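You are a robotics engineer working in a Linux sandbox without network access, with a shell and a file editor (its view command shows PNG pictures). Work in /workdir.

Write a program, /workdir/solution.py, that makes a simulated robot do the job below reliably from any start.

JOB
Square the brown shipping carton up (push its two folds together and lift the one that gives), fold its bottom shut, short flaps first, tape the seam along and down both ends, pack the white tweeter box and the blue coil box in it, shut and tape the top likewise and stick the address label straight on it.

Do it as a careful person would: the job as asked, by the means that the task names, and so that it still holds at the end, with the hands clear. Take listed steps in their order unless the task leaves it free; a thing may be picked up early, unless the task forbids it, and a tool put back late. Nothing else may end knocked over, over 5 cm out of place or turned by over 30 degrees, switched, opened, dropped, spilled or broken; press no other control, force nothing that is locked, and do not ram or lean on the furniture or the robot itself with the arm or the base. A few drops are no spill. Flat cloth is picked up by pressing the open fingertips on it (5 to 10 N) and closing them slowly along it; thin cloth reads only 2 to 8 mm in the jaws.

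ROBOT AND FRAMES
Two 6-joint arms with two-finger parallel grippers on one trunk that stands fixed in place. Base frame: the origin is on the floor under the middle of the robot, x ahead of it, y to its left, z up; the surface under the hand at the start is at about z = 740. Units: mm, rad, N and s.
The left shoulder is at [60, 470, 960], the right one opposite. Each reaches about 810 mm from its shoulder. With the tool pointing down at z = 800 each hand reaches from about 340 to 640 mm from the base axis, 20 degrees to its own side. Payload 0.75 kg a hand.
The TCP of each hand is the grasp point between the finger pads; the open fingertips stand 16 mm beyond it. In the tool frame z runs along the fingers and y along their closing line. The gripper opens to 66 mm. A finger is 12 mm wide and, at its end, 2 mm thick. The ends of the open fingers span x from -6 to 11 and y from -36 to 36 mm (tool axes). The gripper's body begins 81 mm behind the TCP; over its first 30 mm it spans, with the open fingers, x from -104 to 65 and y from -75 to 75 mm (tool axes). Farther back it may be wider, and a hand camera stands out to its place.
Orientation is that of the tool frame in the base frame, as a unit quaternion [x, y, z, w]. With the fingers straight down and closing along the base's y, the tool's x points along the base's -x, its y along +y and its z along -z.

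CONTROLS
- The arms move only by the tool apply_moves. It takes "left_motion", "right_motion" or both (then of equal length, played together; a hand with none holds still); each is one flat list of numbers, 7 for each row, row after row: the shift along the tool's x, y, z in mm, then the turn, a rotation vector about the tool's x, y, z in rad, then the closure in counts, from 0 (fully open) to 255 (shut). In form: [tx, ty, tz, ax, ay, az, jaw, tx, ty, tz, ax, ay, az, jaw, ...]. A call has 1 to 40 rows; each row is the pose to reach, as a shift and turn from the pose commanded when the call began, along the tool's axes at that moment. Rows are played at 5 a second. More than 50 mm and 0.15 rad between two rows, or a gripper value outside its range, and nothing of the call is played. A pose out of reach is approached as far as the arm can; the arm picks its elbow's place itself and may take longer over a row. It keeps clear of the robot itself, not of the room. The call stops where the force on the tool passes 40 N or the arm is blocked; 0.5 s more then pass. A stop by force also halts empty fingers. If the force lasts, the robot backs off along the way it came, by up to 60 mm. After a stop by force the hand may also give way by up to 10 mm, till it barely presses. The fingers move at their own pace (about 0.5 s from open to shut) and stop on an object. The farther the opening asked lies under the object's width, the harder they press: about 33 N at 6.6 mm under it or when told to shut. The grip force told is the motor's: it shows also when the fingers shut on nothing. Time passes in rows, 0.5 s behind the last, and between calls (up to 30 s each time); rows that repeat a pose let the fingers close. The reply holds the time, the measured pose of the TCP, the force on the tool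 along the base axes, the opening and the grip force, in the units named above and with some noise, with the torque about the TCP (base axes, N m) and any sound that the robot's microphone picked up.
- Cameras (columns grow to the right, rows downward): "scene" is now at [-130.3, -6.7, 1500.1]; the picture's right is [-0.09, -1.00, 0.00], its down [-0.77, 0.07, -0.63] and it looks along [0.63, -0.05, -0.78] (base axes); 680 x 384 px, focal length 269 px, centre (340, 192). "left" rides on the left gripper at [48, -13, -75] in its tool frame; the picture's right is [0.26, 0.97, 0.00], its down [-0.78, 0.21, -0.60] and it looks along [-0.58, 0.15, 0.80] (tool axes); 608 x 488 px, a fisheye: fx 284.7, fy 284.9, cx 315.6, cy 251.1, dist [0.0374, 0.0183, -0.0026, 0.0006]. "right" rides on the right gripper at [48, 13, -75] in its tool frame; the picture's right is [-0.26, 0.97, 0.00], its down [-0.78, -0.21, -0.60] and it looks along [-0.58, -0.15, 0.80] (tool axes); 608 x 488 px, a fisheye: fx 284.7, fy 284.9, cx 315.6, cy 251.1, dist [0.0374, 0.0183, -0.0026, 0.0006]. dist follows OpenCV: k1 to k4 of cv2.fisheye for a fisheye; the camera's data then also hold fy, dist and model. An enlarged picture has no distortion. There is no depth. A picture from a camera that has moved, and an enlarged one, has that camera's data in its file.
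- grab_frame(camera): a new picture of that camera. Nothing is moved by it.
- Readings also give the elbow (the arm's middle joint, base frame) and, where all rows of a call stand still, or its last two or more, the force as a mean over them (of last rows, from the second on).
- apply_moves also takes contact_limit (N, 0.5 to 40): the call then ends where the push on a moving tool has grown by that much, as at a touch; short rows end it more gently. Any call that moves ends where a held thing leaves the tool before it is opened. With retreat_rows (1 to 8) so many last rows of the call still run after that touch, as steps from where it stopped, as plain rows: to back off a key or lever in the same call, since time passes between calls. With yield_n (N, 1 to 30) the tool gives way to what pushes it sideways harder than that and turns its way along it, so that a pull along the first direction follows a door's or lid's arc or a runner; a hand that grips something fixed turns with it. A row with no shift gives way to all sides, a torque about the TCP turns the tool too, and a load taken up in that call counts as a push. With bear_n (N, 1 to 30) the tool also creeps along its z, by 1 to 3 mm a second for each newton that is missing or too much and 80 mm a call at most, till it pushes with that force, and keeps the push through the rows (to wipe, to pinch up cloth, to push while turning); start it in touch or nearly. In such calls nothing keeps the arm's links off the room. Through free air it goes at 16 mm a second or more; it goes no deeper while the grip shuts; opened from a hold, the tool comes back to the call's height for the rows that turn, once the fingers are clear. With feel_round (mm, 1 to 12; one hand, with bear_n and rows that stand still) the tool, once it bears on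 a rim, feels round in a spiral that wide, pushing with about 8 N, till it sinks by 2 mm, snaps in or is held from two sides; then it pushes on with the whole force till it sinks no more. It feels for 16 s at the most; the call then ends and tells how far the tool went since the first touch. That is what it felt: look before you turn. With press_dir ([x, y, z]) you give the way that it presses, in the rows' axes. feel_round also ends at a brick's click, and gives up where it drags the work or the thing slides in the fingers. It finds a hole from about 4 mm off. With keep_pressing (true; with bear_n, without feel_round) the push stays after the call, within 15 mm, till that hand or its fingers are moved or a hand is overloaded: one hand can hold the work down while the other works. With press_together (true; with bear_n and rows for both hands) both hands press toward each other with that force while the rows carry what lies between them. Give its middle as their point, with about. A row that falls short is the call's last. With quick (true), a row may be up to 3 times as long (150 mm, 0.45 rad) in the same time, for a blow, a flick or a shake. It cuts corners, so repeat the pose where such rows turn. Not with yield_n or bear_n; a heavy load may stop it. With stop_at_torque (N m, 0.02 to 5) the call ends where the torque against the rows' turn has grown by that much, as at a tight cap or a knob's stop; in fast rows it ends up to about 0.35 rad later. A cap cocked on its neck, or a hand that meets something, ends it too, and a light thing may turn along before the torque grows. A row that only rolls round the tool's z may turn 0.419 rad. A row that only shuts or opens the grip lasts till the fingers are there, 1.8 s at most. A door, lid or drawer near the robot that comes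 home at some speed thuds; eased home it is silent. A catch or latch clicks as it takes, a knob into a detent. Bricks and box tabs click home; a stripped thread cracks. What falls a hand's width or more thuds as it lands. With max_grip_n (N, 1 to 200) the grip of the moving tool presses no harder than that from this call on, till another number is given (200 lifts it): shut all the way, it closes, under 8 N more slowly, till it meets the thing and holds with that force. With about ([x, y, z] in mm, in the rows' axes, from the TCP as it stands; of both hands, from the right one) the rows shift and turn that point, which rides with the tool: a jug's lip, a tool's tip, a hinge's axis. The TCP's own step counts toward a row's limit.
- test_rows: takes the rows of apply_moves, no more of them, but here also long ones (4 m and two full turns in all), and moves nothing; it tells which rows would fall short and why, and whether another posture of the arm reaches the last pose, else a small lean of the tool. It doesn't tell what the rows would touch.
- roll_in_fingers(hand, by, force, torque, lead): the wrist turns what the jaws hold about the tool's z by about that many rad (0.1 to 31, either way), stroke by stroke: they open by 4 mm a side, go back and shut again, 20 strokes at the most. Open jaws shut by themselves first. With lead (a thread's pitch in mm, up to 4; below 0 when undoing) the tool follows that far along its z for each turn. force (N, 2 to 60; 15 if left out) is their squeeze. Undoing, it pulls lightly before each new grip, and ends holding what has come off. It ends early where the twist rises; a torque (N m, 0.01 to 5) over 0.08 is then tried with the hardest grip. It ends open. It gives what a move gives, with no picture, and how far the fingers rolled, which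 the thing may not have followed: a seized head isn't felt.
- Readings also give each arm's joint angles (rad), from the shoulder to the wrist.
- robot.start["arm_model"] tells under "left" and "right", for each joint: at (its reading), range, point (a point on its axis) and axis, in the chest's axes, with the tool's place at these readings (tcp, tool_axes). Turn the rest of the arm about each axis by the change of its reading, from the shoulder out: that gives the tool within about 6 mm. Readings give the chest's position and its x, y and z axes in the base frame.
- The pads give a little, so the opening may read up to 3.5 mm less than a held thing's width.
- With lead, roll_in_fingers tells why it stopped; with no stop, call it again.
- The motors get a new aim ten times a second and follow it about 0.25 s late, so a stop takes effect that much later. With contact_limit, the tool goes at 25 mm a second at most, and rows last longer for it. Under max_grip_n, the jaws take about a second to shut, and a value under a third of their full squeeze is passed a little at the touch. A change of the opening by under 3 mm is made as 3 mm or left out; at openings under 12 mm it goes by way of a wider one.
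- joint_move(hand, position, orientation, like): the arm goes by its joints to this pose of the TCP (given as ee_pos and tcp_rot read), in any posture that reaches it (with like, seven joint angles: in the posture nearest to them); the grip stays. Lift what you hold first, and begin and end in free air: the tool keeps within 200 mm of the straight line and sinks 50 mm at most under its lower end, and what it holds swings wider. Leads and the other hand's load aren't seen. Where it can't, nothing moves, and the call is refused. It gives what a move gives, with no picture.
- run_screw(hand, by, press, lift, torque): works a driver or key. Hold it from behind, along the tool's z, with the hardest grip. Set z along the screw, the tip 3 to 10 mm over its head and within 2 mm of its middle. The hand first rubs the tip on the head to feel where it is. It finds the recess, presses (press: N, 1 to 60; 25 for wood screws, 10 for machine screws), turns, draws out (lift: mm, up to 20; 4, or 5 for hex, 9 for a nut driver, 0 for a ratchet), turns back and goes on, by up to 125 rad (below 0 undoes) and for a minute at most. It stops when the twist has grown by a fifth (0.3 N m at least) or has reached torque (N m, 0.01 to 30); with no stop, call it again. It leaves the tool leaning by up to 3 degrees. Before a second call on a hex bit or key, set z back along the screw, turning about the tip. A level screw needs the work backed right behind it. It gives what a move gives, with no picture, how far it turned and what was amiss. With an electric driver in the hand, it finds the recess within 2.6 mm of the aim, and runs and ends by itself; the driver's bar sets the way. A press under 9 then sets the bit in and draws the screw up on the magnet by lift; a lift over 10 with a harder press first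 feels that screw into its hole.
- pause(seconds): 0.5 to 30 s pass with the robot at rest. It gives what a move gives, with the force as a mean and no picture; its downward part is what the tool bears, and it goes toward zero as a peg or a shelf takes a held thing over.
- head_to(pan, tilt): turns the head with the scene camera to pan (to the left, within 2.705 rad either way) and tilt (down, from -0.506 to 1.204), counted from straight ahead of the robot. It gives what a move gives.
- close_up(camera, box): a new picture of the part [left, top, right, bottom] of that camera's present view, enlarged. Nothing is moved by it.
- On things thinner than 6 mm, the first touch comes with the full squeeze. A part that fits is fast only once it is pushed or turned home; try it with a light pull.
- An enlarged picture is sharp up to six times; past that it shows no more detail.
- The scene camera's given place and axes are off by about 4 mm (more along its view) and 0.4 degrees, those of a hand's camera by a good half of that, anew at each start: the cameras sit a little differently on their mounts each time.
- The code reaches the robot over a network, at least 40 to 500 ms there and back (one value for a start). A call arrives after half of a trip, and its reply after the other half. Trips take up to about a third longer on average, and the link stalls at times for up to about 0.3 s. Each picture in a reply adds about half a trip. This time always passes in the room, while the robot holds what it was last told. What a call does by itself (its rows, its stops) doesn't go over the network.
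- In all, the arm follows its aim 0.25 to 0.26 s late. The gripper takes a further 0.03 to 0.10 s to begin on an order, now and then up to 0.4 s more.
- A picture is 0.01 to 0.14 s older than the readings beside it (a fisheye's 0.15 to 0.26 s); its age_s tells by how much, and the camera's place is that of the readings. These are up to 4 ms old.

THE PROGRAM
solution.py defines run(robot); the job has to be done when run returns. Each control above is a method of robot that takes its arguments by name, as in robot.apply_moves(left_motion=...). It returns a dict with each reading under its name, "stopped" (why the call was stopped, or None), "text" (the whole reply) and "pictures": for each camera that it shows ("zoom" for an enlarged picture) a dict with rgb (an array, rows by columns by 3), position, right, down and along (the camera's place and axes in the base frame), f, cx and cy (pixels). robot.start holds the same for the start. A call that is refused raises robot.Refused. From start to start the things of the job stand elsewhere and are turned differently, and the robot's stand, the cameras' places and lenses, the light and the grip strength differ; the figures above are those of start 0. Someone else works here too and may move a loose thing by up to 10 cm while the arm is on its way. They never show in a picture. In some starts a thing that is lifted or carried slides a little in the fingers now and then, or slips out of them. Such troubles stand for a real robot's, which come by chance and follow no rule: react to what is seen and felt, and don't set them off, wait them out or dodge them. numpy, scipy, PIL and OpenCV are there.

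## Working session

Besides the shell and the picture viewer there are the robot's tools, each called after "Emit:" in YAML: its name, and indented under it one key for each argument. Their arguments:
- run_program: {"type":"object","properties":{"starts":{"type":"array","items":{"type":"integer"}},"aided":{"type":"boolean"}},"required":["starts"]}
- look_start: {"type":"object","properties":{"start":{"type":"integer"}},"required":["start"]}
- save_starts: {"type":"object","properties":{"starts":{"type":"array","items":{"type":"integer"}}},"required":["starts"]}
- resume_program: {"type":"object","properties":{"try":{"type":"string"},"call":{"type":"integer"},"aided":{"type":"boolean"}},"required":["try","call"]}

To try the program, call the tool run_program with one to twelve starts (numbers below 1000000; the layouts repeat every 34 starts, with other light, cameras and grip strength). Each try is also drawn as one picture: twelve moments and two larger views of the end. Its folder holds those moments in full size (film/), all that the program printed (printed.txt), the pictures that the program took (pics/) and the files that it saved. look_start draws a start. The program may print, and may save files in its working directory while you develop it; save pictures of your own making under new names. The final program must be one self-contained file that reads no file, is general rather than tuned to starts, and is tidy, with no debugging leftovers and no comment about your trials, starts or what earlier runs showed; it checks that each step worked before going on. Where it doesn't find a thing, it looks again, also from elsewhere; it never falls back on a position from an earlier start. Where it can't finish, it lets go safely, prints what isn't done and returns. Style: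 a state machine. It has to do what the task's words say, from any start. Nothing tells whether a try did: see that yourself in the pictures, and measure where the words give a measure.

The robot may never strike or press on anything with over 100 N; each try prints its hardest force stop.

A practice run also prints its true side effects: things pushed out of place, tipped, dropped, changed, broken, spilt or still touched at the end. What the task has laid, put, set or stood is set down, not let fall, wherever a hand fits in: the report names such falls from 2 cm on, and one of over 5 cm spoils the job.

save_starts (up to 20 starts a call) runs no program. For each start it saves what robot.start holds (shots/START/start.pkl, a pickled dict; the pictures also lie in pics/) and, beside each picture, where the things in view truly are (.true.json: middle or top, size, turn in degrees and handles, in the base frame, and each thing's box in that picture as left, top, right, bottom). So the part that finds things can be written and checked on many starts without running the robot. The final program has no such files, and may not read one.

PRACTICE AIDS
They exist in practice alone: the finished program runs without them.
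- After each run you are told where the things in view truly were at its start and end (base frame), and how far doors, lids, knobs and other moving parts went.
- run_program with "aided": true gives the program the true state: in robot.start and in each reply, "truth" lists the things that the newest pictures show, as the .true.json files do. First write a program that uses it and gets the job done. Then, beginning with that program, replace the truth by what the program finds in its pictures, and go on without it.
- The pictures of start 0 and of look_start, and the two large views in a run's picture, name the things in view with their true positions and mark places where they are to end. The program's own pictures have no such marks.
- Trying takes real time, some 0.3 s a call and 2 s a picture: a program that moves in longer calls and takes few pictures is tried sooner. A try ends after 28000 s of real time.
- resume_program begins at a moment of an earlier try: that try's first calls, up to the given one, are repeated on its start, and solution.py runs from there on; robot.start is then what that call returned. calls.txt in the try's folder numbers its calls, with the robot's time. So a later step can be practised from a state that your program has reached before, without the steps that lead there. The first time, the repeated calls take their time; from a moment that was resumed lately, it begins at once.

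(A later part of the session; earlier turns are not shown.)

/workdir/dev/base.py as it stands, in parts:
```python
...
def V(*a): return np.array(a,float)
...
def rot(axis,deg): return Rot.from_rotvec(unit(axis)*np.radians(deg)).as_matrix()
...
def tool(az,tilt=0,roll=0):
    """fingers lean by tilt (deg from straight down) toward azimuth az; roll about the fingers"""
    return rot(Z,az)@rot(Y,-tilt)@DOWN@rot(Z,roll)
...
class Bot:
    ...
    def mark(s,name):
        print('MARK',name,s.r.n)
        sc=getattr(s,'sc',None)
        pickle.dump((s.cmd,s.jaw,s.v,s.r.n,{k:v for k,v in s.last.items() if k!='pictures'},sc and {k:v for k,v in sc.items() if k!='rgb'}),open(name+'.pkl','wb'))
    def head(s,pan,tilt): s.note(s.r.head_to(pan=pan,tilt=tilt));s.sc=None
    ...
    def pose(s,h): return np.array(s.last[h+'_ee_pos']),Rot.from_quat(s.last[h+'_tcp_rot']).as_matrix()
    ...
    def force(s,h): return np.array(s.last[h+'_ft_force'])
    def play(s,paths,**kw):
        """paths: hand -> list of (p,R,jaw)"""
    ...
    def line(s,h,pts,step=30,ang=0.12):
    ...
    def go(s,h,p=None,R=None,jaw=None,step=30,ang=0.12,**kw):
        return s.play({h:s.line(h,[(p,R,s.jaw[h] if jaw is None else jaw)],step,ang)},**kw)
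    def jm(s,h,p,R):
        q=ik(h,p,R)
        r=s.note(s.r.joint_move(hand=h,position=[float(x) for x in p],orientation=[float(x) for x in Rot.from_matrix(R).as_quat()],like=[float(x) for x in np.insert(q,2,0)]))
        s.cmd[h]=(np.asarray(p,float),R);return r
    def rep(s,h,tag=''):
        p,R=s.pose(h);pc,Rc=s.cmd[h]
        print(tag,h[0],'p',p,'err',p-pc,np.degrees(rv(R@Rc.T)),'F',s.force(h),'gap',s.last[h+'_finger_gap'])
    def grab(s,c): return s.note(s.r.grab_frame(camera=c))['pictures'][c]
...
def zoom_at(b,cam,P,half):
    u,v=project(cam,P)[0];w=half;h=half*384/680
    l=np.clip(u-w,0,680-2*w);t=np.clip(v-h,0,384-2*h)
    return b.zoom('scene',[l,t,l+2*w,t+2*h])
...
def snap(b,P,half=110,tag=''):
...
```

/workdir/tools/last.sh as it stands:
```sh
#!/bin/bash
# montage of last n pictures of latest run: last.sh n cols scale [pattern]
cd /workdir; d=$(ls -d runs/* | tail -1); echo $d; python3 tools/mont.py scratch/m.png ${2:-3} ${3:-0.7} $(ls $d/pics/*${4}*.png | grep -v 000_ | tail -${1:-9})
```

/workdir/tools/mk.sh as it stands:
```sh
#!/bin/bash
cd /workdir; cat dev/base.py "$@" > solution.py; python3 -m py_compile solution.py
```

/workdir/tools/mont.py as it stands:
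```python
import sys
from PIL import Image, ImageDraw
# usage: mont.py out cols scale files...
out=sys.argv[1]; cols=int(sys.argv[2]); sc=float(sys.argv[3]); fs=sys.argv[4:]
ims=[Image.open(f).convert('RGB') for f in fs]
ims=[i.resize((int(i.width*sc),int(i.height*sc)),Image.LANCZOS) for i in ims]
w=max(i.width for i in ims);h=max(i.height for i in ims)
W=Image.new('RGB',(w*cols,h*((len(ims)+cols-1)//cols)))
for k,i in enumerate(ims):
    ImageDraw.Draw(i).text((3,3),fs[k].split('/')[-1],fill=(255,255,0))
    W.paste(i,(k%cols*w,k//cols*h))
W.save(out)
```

View /workdir/start0/pics/000_scene.png

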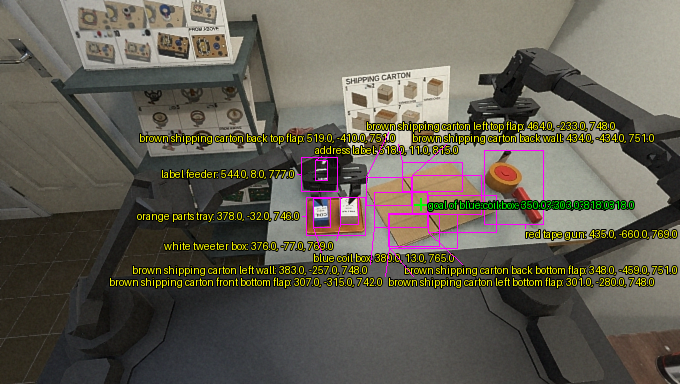

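```bash
cd /workdir; python3 - <<'E'
import json
T=json.load(open('shots/27/pics/000_scene.true.json'))
for t in (T if isinstance(T,list) else T.get('things',T)):
    print({k:v for k,v in t.items() if k not in('box',)})
E
python3 -c "import mujoco" 2>&1 | tail -1; cat runs/007_start27/printed.txt | head -20
```

```text
{'name': 'brown shipping carton', 'centre': [383.0, -249.0, 742.0], 'size': [220.0, 101.0, 4.0], 'yaw': -73.0, 'tilt': 0, 'foot_top_z': [740.0, 743.0]}
{'name': 'white tweeter box', 'centre': [339.0, 22.0, 769.0], 'size': [56.0, 75.0, 48.0], 'yaw': 93.0, 'tilt': 0, 'foot_top_z': [745.0, 793.0]}
{'name': 'brown shipping carton inside', 'top': [340.0, -262.0, 818.0], 'size': [208.0, 138.0], 'yaw': -73.0}
{'name': 'blue coil box', 'centre': [330.0, 111.0, 765.0], 'size': [50.0, 85.0, 40.0], 'yaw': 97.0, 'tilt': 0, 'foot_top_z': [745.0, 785.0]}
{'name': 'address label', 'centre': [507.0, 14.0, 815.0], 'size': [76.0, 114.0, 0.0], 'yaw': -123.0, 'tilt': 0, 'foot_top_z': [814.0, 816.0]}
{'name': 'orange parts tray', 'centre': [335.0, 66.0, 746.0], 'size': [190.0, 140.0, 13.0], 'yaw': 95.0, 'tilt': 0, 'foot_top_z': [740.0, 753.0]}
{'name': 'label feeder', 'centre': [529.0, -1.0, 777.0], 'size': [120.0, 118.0, 75.0], 'yaw': -123.0, 'tilt': 0, 'foot_top_z': [740.0, 815.0]}
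{'name': 'brown shipping carton back wall', 'centre': [427.0, -392.0, 751.0], 'moves': 'turns', 'axis': [-0.95, -0.3, 0.0], 'pivot': [460.0, -497.0, 749.0], 'now': 178.0, 'shut_open': [90.0, 0.0]}
{'name': 'brown shipping carton back top flap', 'centre': [512.0, -365.0, 751.0], 'handles': [[541.0, -356.0, 751.0]], 'moves': 'turns', 'axis': [-0.3, 0.95, 0.0], 'pivot': [476.0, -376.0, 751.0], 'now': 0.0, 'shut_open': [90.0, 0.0]}
{'name': 'brown shipping carton back bottom flap', 'centre': [343.0, -418.0, 751.0], 'handles': [[325.0, -461.0, 751.0]], 'moves': 'turns', 'axis': [0.3, -0.95, 0.0], 'pivot': [379.0, -407.0, 751.0], 'now': 0.0, 'shut_open': [90.0, 0.0]}
{'name': 'brown shipping carton left top flap', 'centre': [453.0, -190.0, 748.0], 'handles': [[481.0, -181.0, 748.0]], 'moves': 'turns', 'axis': [-0.3, 0.95, -0.03], 'pivot': [417.0, -201.0, 748.0], 'now': 0.0, 'shut_open': [90.0, 0.0]}
{'name': 'brown shipping carton left wall', 'centre': [372.0, -215.0, 748.0], 'moves': 'turns', 'axis': [-0.95, -0.3, 0.0], 'pivot': [394.0, -287.0, 749.0], 'now': 2.0, 'shut_open': [90.0, 0.0]}
{'name': 'brown shipping carton front top flap', 'centre': [467.0, -222.0, 742.0], 'handles': [[496.0, -213.0, 742.0]], 'moves': 'turns', 'axis': [0.3, -0.95, 0.0], 'pivot': [431.0, -233.0, 742.0], 'now': 0.0, 'shut_open': [90.0, 0.0]}
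{'name': 'brown shipping carton front bottom flap', 'centre': [298.0, -275.0, 742.0], 'handles': [[259.0, -250.0, 742.0]], 'moves': 'turns', 'axis': [-0.3, 0.95, 0.0], 'pivot': [334.0, -264.0, 742.0], 'now': 0.0, 'shut_open': [90.0, 0.0]}
{'name': 'red tape gun', 'centre': [460.0, -595.0, 769.0], 'size': [307.0, 125.0, 58.0], 'yaw': 10.0, 'tilt': 0, 'foot_top_z': [740.0, 798.0], 'handles': [[371.0, -628.0, 769.0]]}
{'name': 'brown shipping carton left bottom flap', 'centre': [291.0, -241.0, 748.0], 'handles': [[270.0, -272.0, 749.0]], 'moves': 'turns', 'axis': [0.3, -0.95, 0.03], 'pivot': [327.0, -229.0, 748.0], 'now': 0.0, 'shut_open': [90.0, 0.0]}
 r p [ 426.5 -400.8  901.4] err [-1.4  1.6 -0.3] [ 0.3  0.2 -0. ] F [ 0.6 -0.3  1.3] gap 0.0
SNAP 10 bb=-0 bt=-0 bw=109 fb=0 ft=0 lb=-0 lt=-0 lw=71 rb=-0 C ([380.0, -243.0, 746.0], -74.0, 1) I ([338.0, -254.0, 824.0], -74.0)
 r p [ 428.4 -410.   901.3] err [-2.4  1.9 -0.4] [0.3 0.3 0.1] F [0.8 0.7 1.8] gap 0.0
SNAP 20 bb=-0 bt=-0 bw=114 fb=0 ft=0 lb=-0 lt=-0 lw=66 rb=-0 C ([379.0, -243.0, 748.0], -74.0, 2) I ([337.0, -253.0, 826.0], -74.0)
 r p [ 430.7 -424.3  901.5] err [-4.5  2.  -0.2] [ 0.4  0.3 -0. ] F [-8.5 -1.8 -0.6] gap 0.0
SNAP 35 bb=-0 bt=-0 bw=123 fb=0 ft=0 lb=-0 lt=-0 lw=57 rb=-0 C ([379.0, -243.0, 752.0], -75.0, 4) I ([336.0, -250.0, 829.0], -75.0)
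 r p [ 434.6 -437.4  902.2] err [-5.   3.2  0.5] [0.6 0.2 0.1] F [-15.4  -0.3  -0.2] gap 0.0
SNAP 50 bb=0 bt=0 bw=153 fb=1 ft=1 lb=-0 lt=0 lw=27 rb=-0 C ([379.0, -248.0, 742.0], -76.0, 0) I ([336.0, -259.0, 818.0], -76.0)
SNAP 50 bb=0 bt=0 bw=153 fb=1 ft=1 lb=-0 lt=0 lw=27 rb=-0 C ([379.0, -248.0, 742.0], -76.0, 0) I ([336.0, -259.0, 818.0], -76.0)
SNAP 50 bb=0 bt=0 bw=153 fb=1 ft=1 lb=-0 lt=0 lw=27 rb=-0 C ([379.0, -248.0, 742.0], -76.0, 0) I ([336.0, -259.0, 818.0], -76.0)
```

```bash
cd /workdir; cat > dev/e8.py <<'E'
def run(robot):
    b=Bot(robot);L,R='left','right'
    b.head(-0.45,0.85)
    first=True
    for name in ('L1R2','L1R5','L2R2','L2R5'):
        snap(b,V(400,-300,750),130)
        C=b.truth['C'];yaw=C['yaw'];u=rot(Z,yaw)@X;v=np.cross(Z,u);c=V(*C['centre'][:2],740)
        A=c-110*u;B=c+260*u
        RL={'L1':tool(yaw,35,90),'L2':tool(yaw,25,0)}[name[:2]]
        if name[2:]=='R2': RR=tool(yaw+90);off=V(0,0,16);jr=255;h=0
        else:
            RR=rot(v,14)@tool(yaw+90);off=V(0,-33,16);jr=0;h=8
        pl=A-7*u-16*RL[:,2]+Z*2
        pr=B+10*u-RR@off
        if first: b.jm(R,pr+Z*100,RR);b.jm(L,pl+Z*140,RL);first=False
        b.play({L:b.line(L,[(pl+Z*60,RL,255),(pl+Z*20,RL)]),R:b.line(R,[(pr+Z*60,RR,jr),(pr+Z*20,RR)])})
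        for dz in (8,4,1,-2):
            b.play({L:b.line(L,[(pl+Z*dz,RL)],step=4),R:b.line(R,[(pr+Z*dz,RR)],step=4)})
        b.rep(L,name);b.rep(R)
        def tip(h,o):
            p,Rr=b.pose(h);return p+Rr@o
        z0=tip(R,off)[2]
        if h:
            for k in range(8):
                e=z0+h-tip(R,off)[2]
                if e<0.7: break
                b.go(R,b.cmd[R][0]+Z*e*0.8)
            print('h',tip(R,off)[2]-z0)
        p0=b.cmd[R][0];pop=False;d0=None
        for push in (16,22,28,34,40,46):
            for lift in (0,12,24):
                if push>16 and lift==0: continue
                if push>16 and lift==12: continue
                r=b.play({R:b.line(R,[(p0-u*push+Z*lift,None)],step=5)})
                d=np.linalg.norm(tip(R,off)-tip(L,V(0,0,16)));d0=d0 or d
                print(push,lift,'d %.1f z %.1f F %.0f'%(d,tip(R,off)[2]-z0,b.force(R)@u),end='|')
                if d<d0-8: pop=True
                if pop or r['stopped']: break
            if pop or r['stopped']: break
        print('POP' if pop else 'no')
        snap(b,c+70*u+Z*20,90)
        p=b.pose(R)[0]
        b.play({R:b.line(R,[(p0+Z*24,None),(p0+Z*8+u*5,None),(p0+Z*70+u*5,None)],step=8)})
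        b.go(L,pl-u*10+Z*60)
E
tools/mk.sh dev/e8.py
```

```text
(no output)
```

Emit:
run_program:
  starts: [27]
  aided: true

```text
start 27: the program ran to its end; ended at 85 s after 70 calls; force stops 0; side effects: none; picture: runs/012_start27/film.png
truly, at the start (base frame, mm): brown shipping carton middle [383.0, -249.0, 742.0], turned -73.0 degrees; white tweeter box middle [339.0, 22.0, 769.0], turned 93.0 degrees; brown shipping carton inside top [340.0, -262.0, 818.0], turned -73.0 degrees; blue coil box middle [330.0, 111.0, 765.0], turned 97.0 degrees; address label middle [507.0, 14.0, 815.0], turned -123.0 degrees; orange parts tray middle [335.0, 66.0, 746.0], turned 95.0 degrees; label feeder middle [529.0, -1.0, 777.0], turned -123.0 degrees; brown shipping carton back wall middle [427.0, -392.0, 751.0], turned to 178.0 degrees (shut 90.0, open 0.0); brown shipping carton back top flap middle [512.0, -365.0, 751.0], turned to 0.0 degrees (shut 90.0, open 0.0); brown shipping carton back bottom flap middle [343.0, -418.0, 751.0], turned to 0.0 degrees (shut 90.0, open 0.0); brown shipping carton left top flap middle [453.0, -190.0, 748.0], turned to 0.0 degrees (shut 90.0, open 0.0); brown shipping carton left wall middle [372.0, -215.0, 748.0], turned to 2.0 degrees (shut 90.0, open 0.0); brown shipping carton front top flap middle [467.0, -222.0, 742.0], turned to 0.0 degrees (shut 90.0, open 0.0); brown shipping carton front bottom flap middle [298.0, -275.0, 742.0], turned to 0.0 degrees (shut 90.0, open 0.0); red tape gun middle [460.0, -595.0, 769.0], turned 10.0 degrees; brown shipping carton left bottom flap middle [291.0, -241.0, 748.0], turned to 0.0 degrees (shut 90.0, open 0.0)
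truly, at the end (base frame, mm): brown shipping carton middle [377.0, -235.0, 742.0], turned -74.0 degrees; white tweeter box middle [338.0, 25.0, 769.0], turned 91.0 degrees; brown shipping carton inside top [334.0, -247.0, 818.0], turned -74.0 degrees; blue coil box middle [330.0, 111.0, 765.0], turned 97.0 degrees; address label middle [507.0, 14.0, 815.0], turned -123.0 degrees; brown shipping carton left wall middle [368.0, -201.0, 748.0], turned to 2.0 degrees (shut 90.0, open 0.0); brown shipping carton back wall middle [418.0, -379.0, 751.0], turned to 178.0 degrees (shut 90.0, open 0.0); brown shipping carton left bottom flap middle [286.0, -224.0, 748.0], turned to 0.0 degrees (shut 90.0, open 0.0); brown shipping carton left top flap middle [449.0, -178.0, 748.0], turned to 0.0 degrees (shut 90.0, open 0.0); red tape gun middle [461.0, -600.0, 769.0], turned 9.0 degrees; brown shipping carton back bottom flap middle [332.0, -403.0, 751.0], turned to 0.1 degrees (shut 90.0, open 0.0); brown shipping carton back top flap middle [503.0, -355.0, 751.0], turned to 0.1 degrees (shut 90.0, open 0.0); brown shipping carton front bottom flap middle [292.0, -259.0, 742.0], turned to 0.0 degrees (shut 90.0, open 0.0); brown shipping carton front top flap middle [463.0, -210.0, 742.0], turned to 0.0 degrees (shut 90.0, open 0.0); orange parts tray middle [335.0, 66.0, 746.0], turned 95.0 degrees; label feeder middle [529.0, -1.0, 777.0], turned -123.0 degrees
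truly, parts that move: brown shipping carton back wall turns from 90 (shut) to 0 (open) degrees: 178 at the start, 169 to 178 on the way, 178 at the end; brown shipping carton back top flap turns from 90 (shut) to 0 (open) degrees: 0 at the start, 0 to 0.1 on the way, 0.1 at the end; brown shipping carton back bottom flap turns from 90 (shut) to 0 (open) degrees: 0 at the start, 0 to 0.1 on the way, 0.1 at the end; brown shipping carton left top flap turns from 90 (shut) to 0 (open) degrees: 0 at the start, 0 to 0 on the way, 0 at the end; brown shipping carton left wall turns from 90 (shut) to 0 (open) degrees: 2 at the start, 2 to 11 on the way, 2 at the end; brown shipping carton front top flap turns from 90 (shut) to 0 (open) degrees: 0 at the start, 0 to 0 on the way, 0 at the end; brown shipping carton front bottom flap turns from 90 (shut) to 0 (open) degrees: 0 at the start, 0 to 0 on the way, 0 at the end; brown shipping carton left bottom flap turns from 90 (shut) to 0 (open) degrees: 0 at the start, 0 to 0 on the way, 0 at the end
SNAP  lw=2 th=2 C ([383, -249, 742], -73, 0) I [340, -262, 818]
L1R2 l p [ 344.2 -126.7  755.8] err [-1.9  1.6  2.7] [ 0.6  0.3 -0.3] F [-14.4  26.9  16.3] gap 0.0
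 r p [ 461.3 -506.8  755.8] err [-0.6  0.4  1.8] [-0.1  0.5  0. ] F [-1.2 -0.1 12.9] gap 0.0
16 0 d 388.3 z 0.1 F 16|16 12 d 378.1 z 0.2 F 10|POP
SNAP  lw=2 th=2 C ([381, -243, 742], -73, 0) I [339, -256, 819]
SNAP  lw=2 th=2 C ([380, -244, 742], -74, 0) I [337, -257, 818]
L1R5 l p [ 342.2 -121.2  755.9] err [-3.   1.5  2.8] [ 0.3  0.2 -0.3] F [-11.2  20.1  15.9] gap 0.0
 r p [ 446.5 -475.2  764.4] err [-0.2  1.3  2.9] [0.  0.2 0.3] F [-0.7  0.1 14.2] gap 65.5
h 7.466489946292768
16 0 d 372.4 z 9.1 F 8|16 12 d 371.7 z 20.7 F 4|16 24 d 371.6 z 30.8 F 3|22 24 d 367.6 z 33.5 F 6|28 24 d 361.0 z 33.0 F 6|POP
SNAP  lw=2 th=2 C ([379, -240, 742], -74, 0) I [336, -252, 818]
SNAP  lw=2 th=2 C ([379, -240, 742], -74, 0) I [336, -252, 818]
L2R2 l p [ 343.  -119.1  760.3] err [-1.9  1.9  5.8] [ 0.6  0.4 -0.1] F [-11.4  23.2  19.1] gap 0.0
 r p [ 451.4 -499.2  755.8] err [-2.   0.3  1.8] [-0.1  0.5 -0. ] F [-3.  -0.3 14.1] gap 0.0
16 0 d 383.2 z 0.4 F 12|16 12 d 378.8 z 4.9 F 10|16 24 d 378.4 z 16.2 F 7|22 24 d 378.0 z 18.6 F 14|28 24 d 378.2 z 19.6 F 20|34 24 d 378.3 z 21.4 F 24|40 24 d 377.2 z 22.1 F 27|46 24 d 377.2 z 24.0 F 31|no
SNAP  lw=11 th=11 C ([376, -232, 742], -74, 0) I [333, -244, 819]
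SNAP  lw=2 th=2 C ([377, -235, 742], -74, 0) I [334, -247, 818]
L2R5 l p [ 342.6 -116.5  772.6] err [-0.3 -0.5 18.1] [-0.1 -0.2  0.1] F [ 0.6 -1.   5.6] gap 0.0
 r p [ 445.3 -467.4  769.3] err [1.6 0.1 7.8] [ 0.1 -0.1  0.1] F [1.2 0.5 6. ] gap 66.0
h 7.386209842325229
16 0 d 371.6 z 9.3 F 6|16 12 d 371.1 z 19.5 F 3|16 24 d 370.4 z 30.3 F 1|22 24 d 366.9 z 33.0 F 5|28 24 d 360.6 z 33.6 F 6|POP
SNAP  lw=2 th=2 C ([377, -235, 742], -74, 0) I [334, -247, 818]
```

```bash
cd /workdir; cat > dev/e8.py <<'E'
def state(b,P):
    c=getattr(b,'sc',None)
    if c is None: c=b.sc=b.grab('scene')
    b.truth={};zoom_at(b,c,P,100);T=b.truth
    return T['C left wall']['now'],T['C']['tilt']
def run(robot):
    b=Bot(robot);L,R='left','right'
    b.head(-0.45,0.85)
    first=True
    for name in ('L1R2','L1R5','L2R2','L2R5','L3R2','L3R5'):
        state(b,V(400,-300,750))
        C=b.truth['C'];yaw=C['yaw'];u=rot(Z,yaw)@X;v=np.cross(Z,u);c=V(*C['centre'][:2],740)
        A=c-110*u;B=c+260*u
        RL={'L1':tool(yaw,35,90),'L2':tool(yaw,25,0),'L3':tool(yaw,35,0)}[name[:2]]
        if name[2:]=='R2': RR=tool(yaw+90);off=V(0,0,16);jr=255;h=0
        else:
            RR=rot(v,14)@tool(yaw+90);off=V(0,-33,16);jr=0;h=7
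        pl=A-7*u-16*RL[:,2]+Z*(2 if name[1]=='1' else 5)
        pr=B+10*u-RR@off
        if first: b.jm(R,pr+Z*100,RR);b.jm(L,pl+Z*140,RL);first=False
        b.play({L:b.line(L,[(pl+Z*60,RL,255),(pl+Z*20,RL)]),R:b.line(R,[(pr+Z*60,RR,jr),(pr+Z*20,RR)])})
        for dz in (6,1,-2):
            b.play({L:b.line(L,[(pl+Z*dz,RL)],step=4),R:b.line(R,[(pr+Z*dz,RR)],step=4)})
        print(name,'lz',b.pose(L)[0][2],b.force(L)[2],end=' ')
        def tip(h,o):
            p,Rr=b.pose(h);return p+Rr@o
        z0=tip(R,off)[2]
        for k in range(8):
            e=z0+(h or 1)-tip(R,off)[2]
            if e<0.7: break
            b.go(R,b.cmd[R][0]+Z*e)
        print('h %.1f'%(tip(R,off)[2]-z0))
        p0=b.cmd[R][0];pl0=b.pose(L)[0]
        for push,lift in ((30,0),(30,24),(36,24),(42,24),(48,24),(54,24)):
            r=b.play({R:b.line(R,[(p0-u*push+Z*lift,None)],step=5)})
            d=np.linalg.norm(tip(R,off)-tip(L,V(0,0,16)))
            th,tl=state(b,c+70*u)
            print(push,'d %.0f z %.0f F %.0f dl %.0f th %.0f/%d'%(d,tip(R,off)[2]-z0,b.force(R)@u,(b.pose(L)[0]-pl0)@u,th,tl),end='|')
            if th>7 or r['stopped']: break
        print()
        b.play({R:b.line(R,[(p0+Z*24,None),(p0+Z*8+u*5,None),(p0+Z*70+u*5,None)],step=8)})
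        b.go(L,pl-u*5+Z*60)
        # drag back
        state(b,V(400,-300,750));c2=V(*b.truth['C']['centre'][:2],740);s=(V(383,-249,740)-c2)@u
        if s>6:
            RL=tool(yaw,25);q=c2-125*u-16*RL[:,2]+Z*4
            b.play({L:b.line(L,[(q+Z*40,RL),(q,RL),(q+u*(15+s),RL),(q+Z*5,RL),(q+Z*60,RL)],step=10)})
E
tools/mk.sh dev/e8.py
```

```text
(no output)
```

Emit:
run_program:
  starts: [27]
  aided: true

```text
start 27: the program ran to its end; ended at 190 s after 157 calls; force stops 2, the hardest at 40 N; side effects: ship tray tipped; ship tray on the floor; ship tweeter on the floor; ship coil on the floor; ship tray was pushed out of place; picture: runs/013_start27/film.png
truly, at the start (base frame, mm): brown shipping carton middle [383.0, -249.0, 742.0], turned -73.0 degrees; white tweeter box middle [339.0, 22.0, 769.0], turned 93.0 degrees; brown shipping carton inside top [340.0, -262.0, 818.0], turned -73.0 degrees; blue coil box middle [330.0, 111.0, 765.0], turned 97.0 degrees; address label middle [507.0, 14.0, 815.0], turned -123.0 degrees; orange parts tray middle [335.0, 66.0, 746.0], turned 95.0 degrees; label feeder middle [529.0, -1.0, 777.0], turned -123.0 degrees; brown shipping carton back wall middle [427.0, -392.0, 751.0], turned to 178.0 degrees (shut 90.0, open 0.0); brown shipping carton back top flap middle [512.0, -365.0, 751.0], turned to 0.0 degrees (shut 90.0, open 0.0); brown shipping carton back bottom flap middle [343.0, -418.0, 751.0], turned to 0.0 degrees (shut 90.0, open 0.0); brown shipping carton left top flap middle [453.0, -190.0, 748.0], turned to 0.0 degrees (shut 90.0, open 0.0); brown shipping carton left wall middle [372.0, -215.0, 748.0], turned to 2.0 degrees (shut 90.0, open 0.0); brown shipping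 carton front top flap middle [467.0, -222.0, 742.0], turned to 0.0 degrees (shut 90.0, open 0.0); brown shipping carton front bottom flap middle [298.0, -275.0, 742.0], turned to 0.0 degrees (shut 90.0, open 0.0); red tape gun middle [460.0, -595.0, 769.0], turned 10.0 degrees; brown shipping carton left bottom flap middle [291.0, -241.0, 748.0], turned to 0.0 degrees (shut 90.0, open 0.0)
truly, at the end (base frame, mm): brown shipping carton middle [309.0, 182.0, 742.0], turned -89.0 degrees; white tweeter box middle [412.0, 527.0, 24.0], turned 144.0 degrees; brown shipping carton inside top [264.0, 181.0, 818.0], turned -89.0 degrees; blue coil box middle [346.0, 252.0, 20.0], turned 58.0 degrees; address label middle [507.0, 14.0, 815.0], turned -123.0 degrees; brown shipping carton back wall middle [312.0, 32.0, 751.0], turned to 178.0 degrees (shut 90.0, open 0.0); brown shipping carton right wall middle [313.0, -4.0, 744.0], turned to 2.0 degrees (shut 90.0, open 0.0); brown shipping carton back bottom flap middle [224.0, 30.0, 751.0], turned to 0.3 degrees (shut 90.0, open 0.0); brown shipping carton back top flap middle [401.0, 34.0, 751.0], turned to 0.3 degrees (shut 90.0, open 0.0); brown shipping carton left wall middle [308.0, 217.0, 748.0], turned to 2.0 degrees (shut 90.0, open 0.0); brown shipping carton front bottom flap middle [220.0, 180.0, 742.0], turned to 0.0 degrees (shut 90.0, open 0.0); brown shipping carton front top flap middle [398.0, 184.0, 742.0], turned to 0.0 degrees (shut 90.0, open 0.0); brown shipping carton right bottom flap middle [228.0, -5.0, 744.0], turned to -0.0 degrees (shut 90.0, open 0.0); brown shipping carton right top flap middle [398.0, -1.0, 744.0], turned to -0.0 degrees (shut 90.0, open 0.0); brown shipping carton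 left bottom flap middle [223.0, 215.0, 748.0], turned to 0.1 degrees (shut 90.0, open 0.0); brown shipping carton left top flap middle [393.0, 219.0, 748.0], turned to 0.0 degrees (shut 90.0, open 0.0)
truly, parts that move: brown shipping carton back wall turns from 90 (shut) to 0 (open) degrees: 178 at the start, 167.8 to 178 on the way, 178 at the end; brown shipping carton back top flap turns from 90 (shut) to 0 (open) degrees: 0 at the start, 0 to 0.3 on the way, 0.3 at the end; brown shipping carton back bottom flap turns from 90 (shut) to 0 (open) degrees: 0 at the start, 0 to 0.3 on the way, 0.3 at the end; brown shipping carton left top flap turns from 90 (shut) to 0 (open) degrees: 0 at the start, -0.1 to 0.1 on the way, 0 at the end; brown shipping carton left wall turns from 90 (shut) to 0 (open) degrees: 2 at the start, 2 to 12.2 on the way, 2 at the end; brown shipping carton front top flap turns from 90 (shut) to 0 (open) degrees: 0 at the start, 0 to 0 on the way, 0 at the end; brown shipping carton front bottom flap turns from 90 (shut) to 0 (open) degrees: 0 at the start, 0 to 0 on the way, 0 at the end; brown shipping carton left bottom flap turns from 90 (shut) to 0 (open) degrees: 0 at the start, 0 to 0.1 on the way, 0.1 at the end
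L1R2 lz 755.9 15.8 h 0.0
30 d 378 z 0 F 24 dl 0 th 2/0|30 d 377 z 19 F 20 dl 0 th 2/3|36 d 377 z 22 F 27 dl 0 th 2/3|42 d 377 z 23 F 31 dl 0 th 2/4|48 d 376 z 24 F 35 dl 0 th 11/0|
L1R5 lz 755.9 18.2 h 6.9
30 d 370 z 10 F 17 dl 1 th 2/0|30 d 370 z 33 F 10 dl 1 th 2/4|36 d 368 z 35 F 17 dl 1 th 12/0|
STOP stopped in row 21 (left hand): the force on the tool passed its limit at 40 N (the reading
L2R2 lz 766.3 6.4 h 0.1
30 d 373 z 0 F 22 dl -0 th 2/0|30 d 372 z 11 F 22 dl -1 th 2/2|36 d 372 z 12 F 26 dl -1 th 2/2|42 d 372 z 14 F 32 dl -2 th 2/2|48 d 372 z 14 F 37 dl -2 th 2/2|STOP stopped in row 2 (right hand): the force on the tool passed its limit at 40 N (the reading
54 d 374 z 14 F 0 dl -2 th 2/0|
L2R5 lz 777.4 5.1 h 6.4
30 d 355 z 8 F 5 dl -1 th 2/0|30 d 354 z 30 F 2 dl -1 th 2/0|36 d 349 z 32 F 3 dl -1 th 2/0|42 d 343 z 32 F 3 dl -1 th 2/0|48 d 338 z 32 F 3 dl -1 th 2/0|54 d 333 z 32 F 3 dl -1 th 2/0|
L3R2 lz 791.2 15.6 h 0.5
30 d 357 z 2 F 6 dl -4 th 2/0|30 d 354 z 23 F 2 dl -5 th 2/0|36 d 348 z 24 F 2 dl -5 th 2/0|42 d 342 z 25 F 2 dl -5 th 2/0|48 d 336 z 27 F 3 dl -5 th 2/0|54 d 329 z 27 F 3 dl -5 th 2/0|
L3R5 lz 789.6 18.6 h 6.9
30 d 356 z 11 F 9 dl -3 th 2/0|30 d 355 z 28 F 3 dl -4 th 2/3|36 d 352 z 29 F 7 dl -4 th 2/3|42 d 346 z 31 F 7 dl -5 th 2/4|48 d 340 z 33 F 8 dl -5 th 2/4|54 d 334 z 35 F 9 dl -6 th 2/4|
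```

```bash
cd /workdir
python3 - <<'E'
import json
for s in range(34):
    T=json.load(open(f'shots/{s}/pics/000_scene.true.json'))
    T={t['name']:t for t in (T if isinstance(T,list) else T.get('things',T))}
    def f(n):
        t=T.get(n)
        return '%4d %4d %4d'%(t['centre'][0],t['centre'][1],t['yaw']) if t else '      -       '
    print('%2d'%s,'C',f('brown shipping carton'),'| tray',f('orange parts tray'),'| feed',f('label feeder'),'| gun',f('red tape gun'))
E
```

```text
 0 C  392 -290  -74 | tray  378  -32   88 | feed  544    8  -98 | gun  435 -660    0
 1 C  382 -320   16 | tray  329  -41  -75 | feed  513   65  -92 | gun  479 -657    0
 2 C       -        | tray  454   45   77 | feed       -        | gun       -       
 3 C  409 -287  -69 | tray  326   -3 -101 | feed  499   86  -89 | gun  399 -646    6
 4 C  342 -371  -65 | tray  313  -37   79 | feed  487  -94  -80 | gun  345 -723    5
 5 C  470 -226  -53 | tray  435   58  -86 | feed  607   79 -118 | gun  583 -654   -2
 6 C  436 -279  -93 | tray  404   14  -94 | feed  573   45  -82 | gun       -       
 7 C  397 -307  -58 | tray  347   -1  103 | feed  534   61 -110 | gun       -       
 8 C       -        | tray  348   -3  171 | feed  539   36  -88 | gun       -       
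 9 C       -        | tray  350   42   70 | feed  540   43 -105 | gun  417 -622   10
10 C  432 -266 -114 | tray  366  -11   97 | feed  533   31 -100 | gun       -       
11 C       -        | tray  380  -88 -168 | feed       -        | gun       -       
12 C       -        | tray  328   17   90 | feed  491   44  -83 | gun  369 -682   19
13 C  377 -223  -97 | tray  326   27  -91 | feed  516   -2  -83 | gun       -       
14 C  406 -313  -94 | tray  336    6 -165 | feed  533  -19 -101 | gun       -       
15 C       -        | tray  329  -20   98 | feed  521   58  -63 | gun       -       
16 C  443 -236  -79 | tray  334   35  -74 | feed  518   10 -110 | gun       -       
17 C  438 -282  -84 | tray  335  -29  -98 | feed  525   25  -90 | gun  430 -655    5
18 C  402 -367  -74 | tray  310  -45  -90 | feed  488    4  -88 | gun  411 -706   14
19 C       -        | tray       -        | feed       -        | gun  480 -705    5
20 C  411 -316 -105 | tray  364  -18    3 | feed  538  -11  -90 | gun  420 -656   -9
21 C  373 -295  -66 | tray  347   -4  100 | feed  535   29  -74 | gun  446 -665   15
22 C  430 -237  -70 | tray  340   62 -176 | feed  536   31  -93 | gun       -       
23 C  374 -306  -80 | tray  345  -62    3 | feed  553   37  -88 | gun  483 -671   10
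24 C       -        | tray  409  -13 -103 | feed  593    8  -77 | gun       -       
25 C  420 -355  -90 | tray  311 -106   90 | feed  525  -25  -90 | gun  430 -705    5
26 C  393 -358 -110 | tray  351  -54  -73 | feed  545    9  -86 | gun  482 -689   -1
27 C  383 -249  -73 | tray  335   66   95 | feed  529   -1 -123 | gun  460 -595   10
28 C  389 -291  -93 | tray  352   46  -96 | feed  527   80  -73 | gun       -       
29 C  458 -292  -96 | tray  370  -65  -91 | feed  536    8  -82 | gun  455 -667   -7
30 C  412 -318  -91 | tray  339  -65  -23 | feed  543   -8  -99 | gun       -       
31 C       -        | tray  388  -33  -96 | feed  556  -21  -98 | gun  470 -708   15
32 C  411 -246  -82 | tray  358   23  180 | feed  541  -29 -104 | gun  409 -647   -2
33 C       -        | tray  357   69 -180 | feed  533  -16  -91 | gun  430 -702    5
```

```bash
cd /workdir; cat >> dev/base.py <<'E'
def state(b,P,half=100):
    c=getattr(b,'sc',None)
    if c is None: c=b.sc=b.grab('scene')
    b.truth={};zoom_at(b,c,P,half);T=b.truth
    th=[T[k]['now'] for k in ('C left wall','C right wall') if k in T]+[180-T[k]['now'] for k in ('C back wall',) if k in T]
    return (th[0] if th else -1),(T['C']['tilt'] if 'C' in T else -1)
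def tip(b,h,o=V(0,0,16)):
    p,Rr=b.pose(h);return p+Rr@o
E
cat > dev/e9.py <<'E'
def run(robot):
    b=Bot(robot);L,R='left','right'
    b.head(-0.35,0.85)
    state(b,V(400,-300,750))
    C=b.truth['C'];yaw=C['yaw'];u=rot(Z,yaw)@X;v=np.cross(Z,u);c=V(*C['centre'][:2],740)
    A=c-110*u;B=c+260*u
    RL=tool(yaw,35,90)
    RR=rot(v,14)@tool(yaw+90);off=V(0,-33,16)
    pl=A-7*u-16*RL[:,2]+Z*2
    pr=B+10*u-RR@off
    b.jm(R,pr+Z*100,RR);b.jm(L,pl+Z*140,RL)
    b.play({L:b.line(L,[(pl+Z*60,RL,255),(pl+Z*20,RL)]),R:b.line(R,[(pr+Z*60,RR,0),(pr+Z*20,RR)])})
    for dz in (6,1,-2):
        b.play({L:b.line(L,[(pl+Z*dz,RL)],step=4),R:b.line(R,[(pr+Z*dz,RR)],step=4)})
    z0=tip(b,R,off)[2]
    for k in range(8):
        e=z0+7-tip(b,R,off)[2]
        if e<0.7: break
        b.go(R,b.cmd[R][0]+Z*e)
    p0=b.cmd[R][0]
    for push,lift in ((34,0),(36,24),(42,24),(48,24)):
        r=b.play({R:b.line(R,[(p0-u*push+Z*lift,None)],step=5)})
        th,tl=state(b,c+70*u)
        print(push,'F %.0f th %.0f/%d'%(b.force(R)@u,th,tl),end='|')
        if th>7: break
    print()
    t=tip(b,R,off);D=t-u*147;D[2]=743
    def arc(th,push=0,dz=0):
        t=np.radians(th);return D+150*np.cos(t)*u+Z*(150*np.sin(t)+dz)-u*push-RR@off
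    for a,push in ((25,14),(45,8),(65,5),(86,3)):
        b.play({R:b.line(R,[(arc(a-10,push),None),(arc(a,push),None)],step=10)})
        print(a,state(b,c+70*u+Z*50),b.force(R),b.force(L))
    b.v=dict(u=u,c=c,yaw=yaw,D=D);b.mark('up')
    b.go(R,arc(86,3,-28),step=5);print(state(b,c+70*u+Z*50),b.force(R))
    b.play({L:b.line(L,[(pl-u*10+Z*8,RL),(pl-u*100+Z*120,RL),(pl-u*200+Z*250,RL)],step=15)});print(state(b,c+70*u+Z*50),b.force(R))
    for seq in ((95,105,115),(125,135),(120,105,92)):
        b.play({R:b.line(R,[(arc(a,0,-28),None) for a in seq],step=10)})
        print(seq,state(b,c+Z*50),b.force(R),b.truth['C']['centre'])
    b.go(R,b.cmd[R][0]+Z*80,step=8);print(state(b,c+Z*50))
    b.r.pause(seconds=20);print(state(b,c+Z*50))
    b.mark('sq')
E
tools/mk.sh dev/e9.py
```

```text
(no output)
```

Emit:
run_program:
  starts: [27]
  aided: true

```text
start 27: the program ran to its end; ended at 66 s after 39 calls; force stops 1, the hardest at 44 N; side effects: none; picture: runs/014_start27/film.png
truly, at the start (base frame, mm): brown shipping carton middle [383.0, -249.0, 742.0], turned -73.0 degrees; white tweeter box middle [339.0, 22.0, 769.0], turned 93.0 degrees; brown shipping carton inside top [340.0, -262.0, 818.0], turned -73.0 degrees; blue coil box middle [330.0, 111.0, 765.0], turned 97.0 degrees; address label middle [507.0, 14.0, 815.0], turned -123.0 degrees; orange parts tray middle [335.0, 66.0, 746.0], turned 95.0 degrees; label feeder middle [529.0, -1.0, 777.0], turned -123.0 degrees; brown shipping carton back wall middle [427.0, -392.0, 751.0], turned to 178.0 degrees (shut 90.0, open 0.0); brown shipping carton back top flap middle [512.0, -365.0, 751.0], turned to 0.0 degrees (shut 90.0, open 0.0); brown shipping carton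 back bottom flap middle [343.0, -418.0, 751.0], turned to 0.0 degrees (shut 90.0, open 0.0); brown shipping carton left top flap middle [453.0, -190.0, 748.0], turned to 0.0 degrees (shut 90.0, open 0.0); brown shipping carton left wall middle [372.0, -215.0, 748.0], turned to 2.0 degrees (shut 90.0, open 0.0); brown shipping carton front top flap middle [467.0, -222.0, 742.0], turned to 0.0 degrees (shut 90.0, open 0.0); brown shipping carton front bottom flap middle [298.0, -275.0, 742.0], turned to 0.0 degrees (shut 90.0, open 0.0); red tape gun middle [460.0, -595.0, 769.0], turned 10.0 degrees; brown shipping carton left bottom flap middle [291.0, -241.0, 748.0], turned to 0.0 degrees (shut 90.0, open 0.0)
truly, at the end (base frame, mm): brown shipping carton middle [359.0, -171.0, 742.0], turned -76.0 degrees; white tweeter box middle [337.0, 33.0, 769.0], turned 85.0 degrees; brown shipping carton inside top [316.0, -182.0, 818.0], turned -76.0 degrees; blue coil box middle [330.0, 111.0, 765.0], turned 97.0 degrees; address label middle [507.0, 14.0, 815.0], turned -123.0 degrees; brown shipping carton back wall middle [392.0, -299.0, 816.0], turned to 152.1 degrees (shut 90.0, open 0.0); brown shipping carton back bottom flap middle [305.0, -321.0, 816.0], turned to 0.0 degrees (shut 90.0, open 0.0); brown shipping carton back top flap middle [478.0, -278.0, 816.0], turned to 0.0 degrees (shut 90.0, open 0.0); brown shipping carton right bottom flap middle [320.0, -363.0, 777.0], turned to -0.0 degrees (shut 90.0, open 0.0); brown shipping carton left wall middle [348.0, -128.0, 780.0], turned to 27.9 degrees (shut 90.0, open 0.0); orange parts tray middle [335.0, 66.0, 746.0], turned 95.0 degrees; brown shipping carton left bottom flap middle [266.0, -148.0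, 780.0], turned to 0.1 degrees (shut 90.0, open 0.0); brown shipping carton left top flap middle [431.0, -107.0, 780.0], turned to 0.1 degrees (shut 90.0, open 0.0); brown shipping carton front bottom flap middle [273.0, -193.0, 742.0], turned to 0.4 degrees (shut 90.0, open 0.0); brown shipping carton front top flap middle [445.0, -149.0, 742.0], turned to -0.0 degrees (shut 90.0, open 0.0); label feeder middle [529.0, -1.0, 777.0], turned -123.0 degrees
truly, parts that move: brown shipping carton back wall turns from 90 (shut) to 0 (open) degrees: 178 at the start, 95.2 to 178 on the way, 152.1 at the end; brown shipping carton back top flap turns from 90 (shut) to 0 (open) degrees: 0 at the start, 0 to 0 on the way, 0 at the end; brown shipping carton back bottom flap turns from 90 (shut) to 0 (open) degrees: 0 at the start, 0 to 0 on the way, 0 at the end; brown shipping carton left top flap turns from 90 (shut) to 0 (open) degrees: 0 at the start, 0 to 0.1 on the way, 0.1 at the end; brown shipping carton left wall turns from 90 (shut) to 0 (open) degrees: 2 at the start, 2 to 84.8 on the way, 27.9 at the end; brown shipping carton front top flap turns from 90 (shut) to 0 (open) degrees: 0 at the start, 0 to 0 on the way, -0 at the end; brown shipping carton front bottom flap turns from 90 (shut) to 0 (open) degrees: 0 at the start, 0 to 0.5 on the way, 0.4 at the end; brown shipping carton left bottom flap turns from 90 (shut) to 0 (open) degrees: 0 at the start, 0 to 0.1 on the way, 0.1 at the end
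34 F 20 th 3/0|36 F 15 th 12/0|
25 (20.5, 0) [ 16.5 -15.9  -3. ] [-7.1 15.4 15.7]
45 (40.6, 0) [  3.1 -13.4   0. ] [-6.  14.5 14.2]
65 (62.2, 0) [  0.4 -11.    6.3] [-5.9 13.6 13.9]
86 (84.8, 1) [ -7.8 -12.1  10.7] [-6.5 14.2 14.6]
MARK up 25
STOP stopped in row 5 (right hand): the force on the tool passed its limit at 44 N (the reading
(84.2, 1) [-3.5 -2.  -0.5]
(27.9, 0) [ 0.3 -0.9 -0.7]
(95, 105, 115) (27.9, 0) [-1.5 -1.7  4.2] [359.0, -171.0, 742.0]
(125, 135) (27.9, 0) [-10.1  -7.7   2.8] [359.0, -171.0, 742.0]
(120, 105, 92) (27.9, 0) [14.   5.4 -3.8] [359.0, -171.0, 742.0]
(27.9, 0)
(27.9, 0)
MARK sq 39
```

```bash
cd /workdir; tools/last.sh 8 3 0.7 zoom
```

```text
runs/014_start27
```

View /workdir/scratch/m.png

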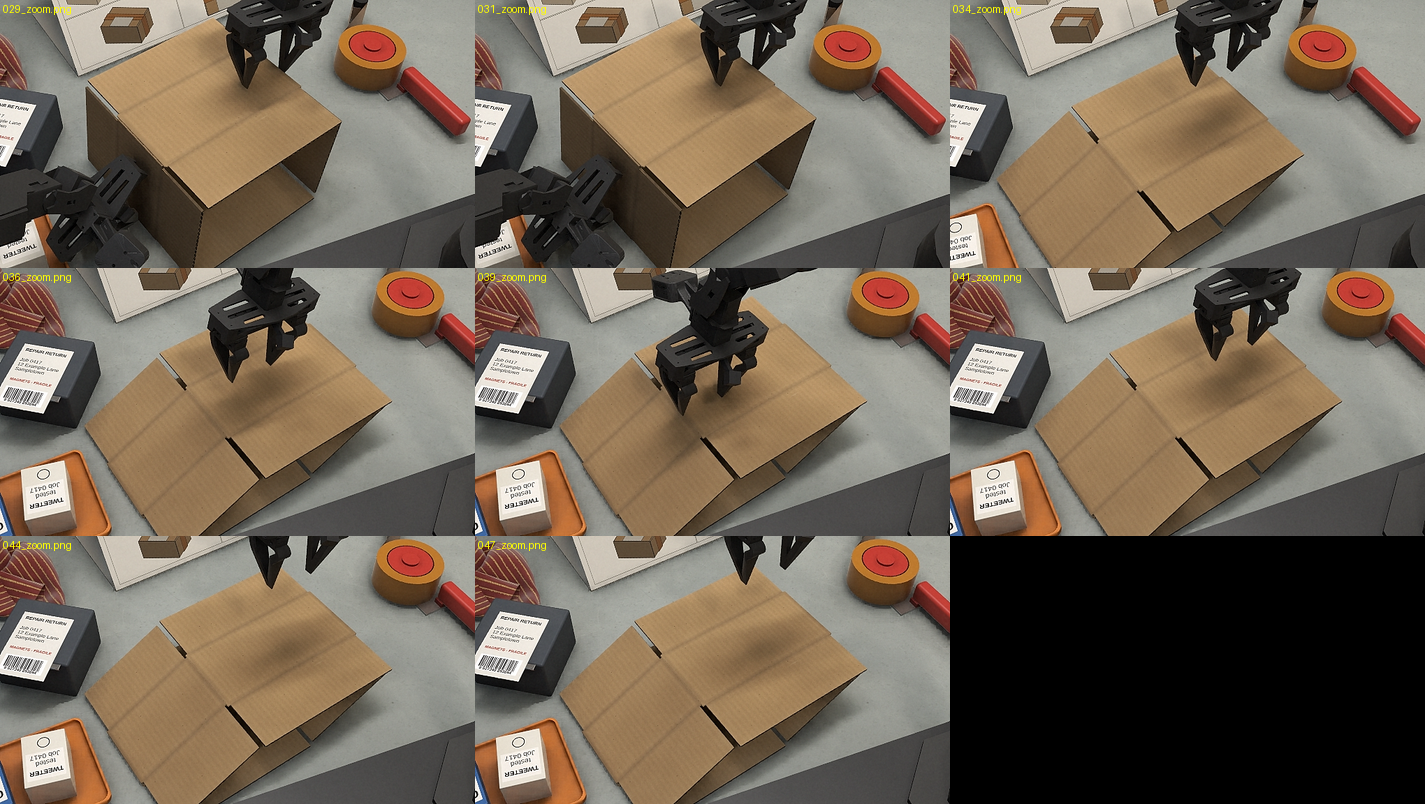

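```bash
cd /workdir; cat > dev/e10.py <<'E'
def run(robot):
    b=Bot(robot,'014_start27/up');L,R='left','right'
    u,c,yaw,D=[b.v[k] for k in ('u','c','yaw','D')];v=np.cross(Z,u)
    RR=b.cmd[R][1];off=V(0,-33,16);pl,RL=b.cmd[L]
    def arc(th,push=0,dz=0):
        t=np.radians(th);return D+150*np.cos(t)*u+Z*(150*np.sin(t)+dz)-u*push-RR@off
    b.rep(R)
    for dz in (-3,-6):
        b.go(R,arc(86,3,dz),step=5);b.rep(R,dz)
    b.play({L:b.line(L,[(pl-u*10+Z*8,RL),(pl-u*100+Z*120,RL),(pl-u*200+Z*250,RL)],step=15)});print(state(b,c+70*u+Z*50),b.force(R))
    for seq in ((95,105),(115,125),(135,),(145,),(130,115),(100,)):
        b.play({R:b.line(R,[(arc(a,3,-8),None) for a in seq],step=10)})
        print(seq,state(b,c+Z*50),b.force(R),b.truth['C']['centre'])
    b.go(R,b.cmd[R][0]+Z*80,step=8);print(state(b,c+Z*50))
    b.r.pause(seconds=20);print(state(b,c+Z*50))
    b.mark('sq')
E
tools/mk.sh dev/e10.py
```

```text
(no output)
```

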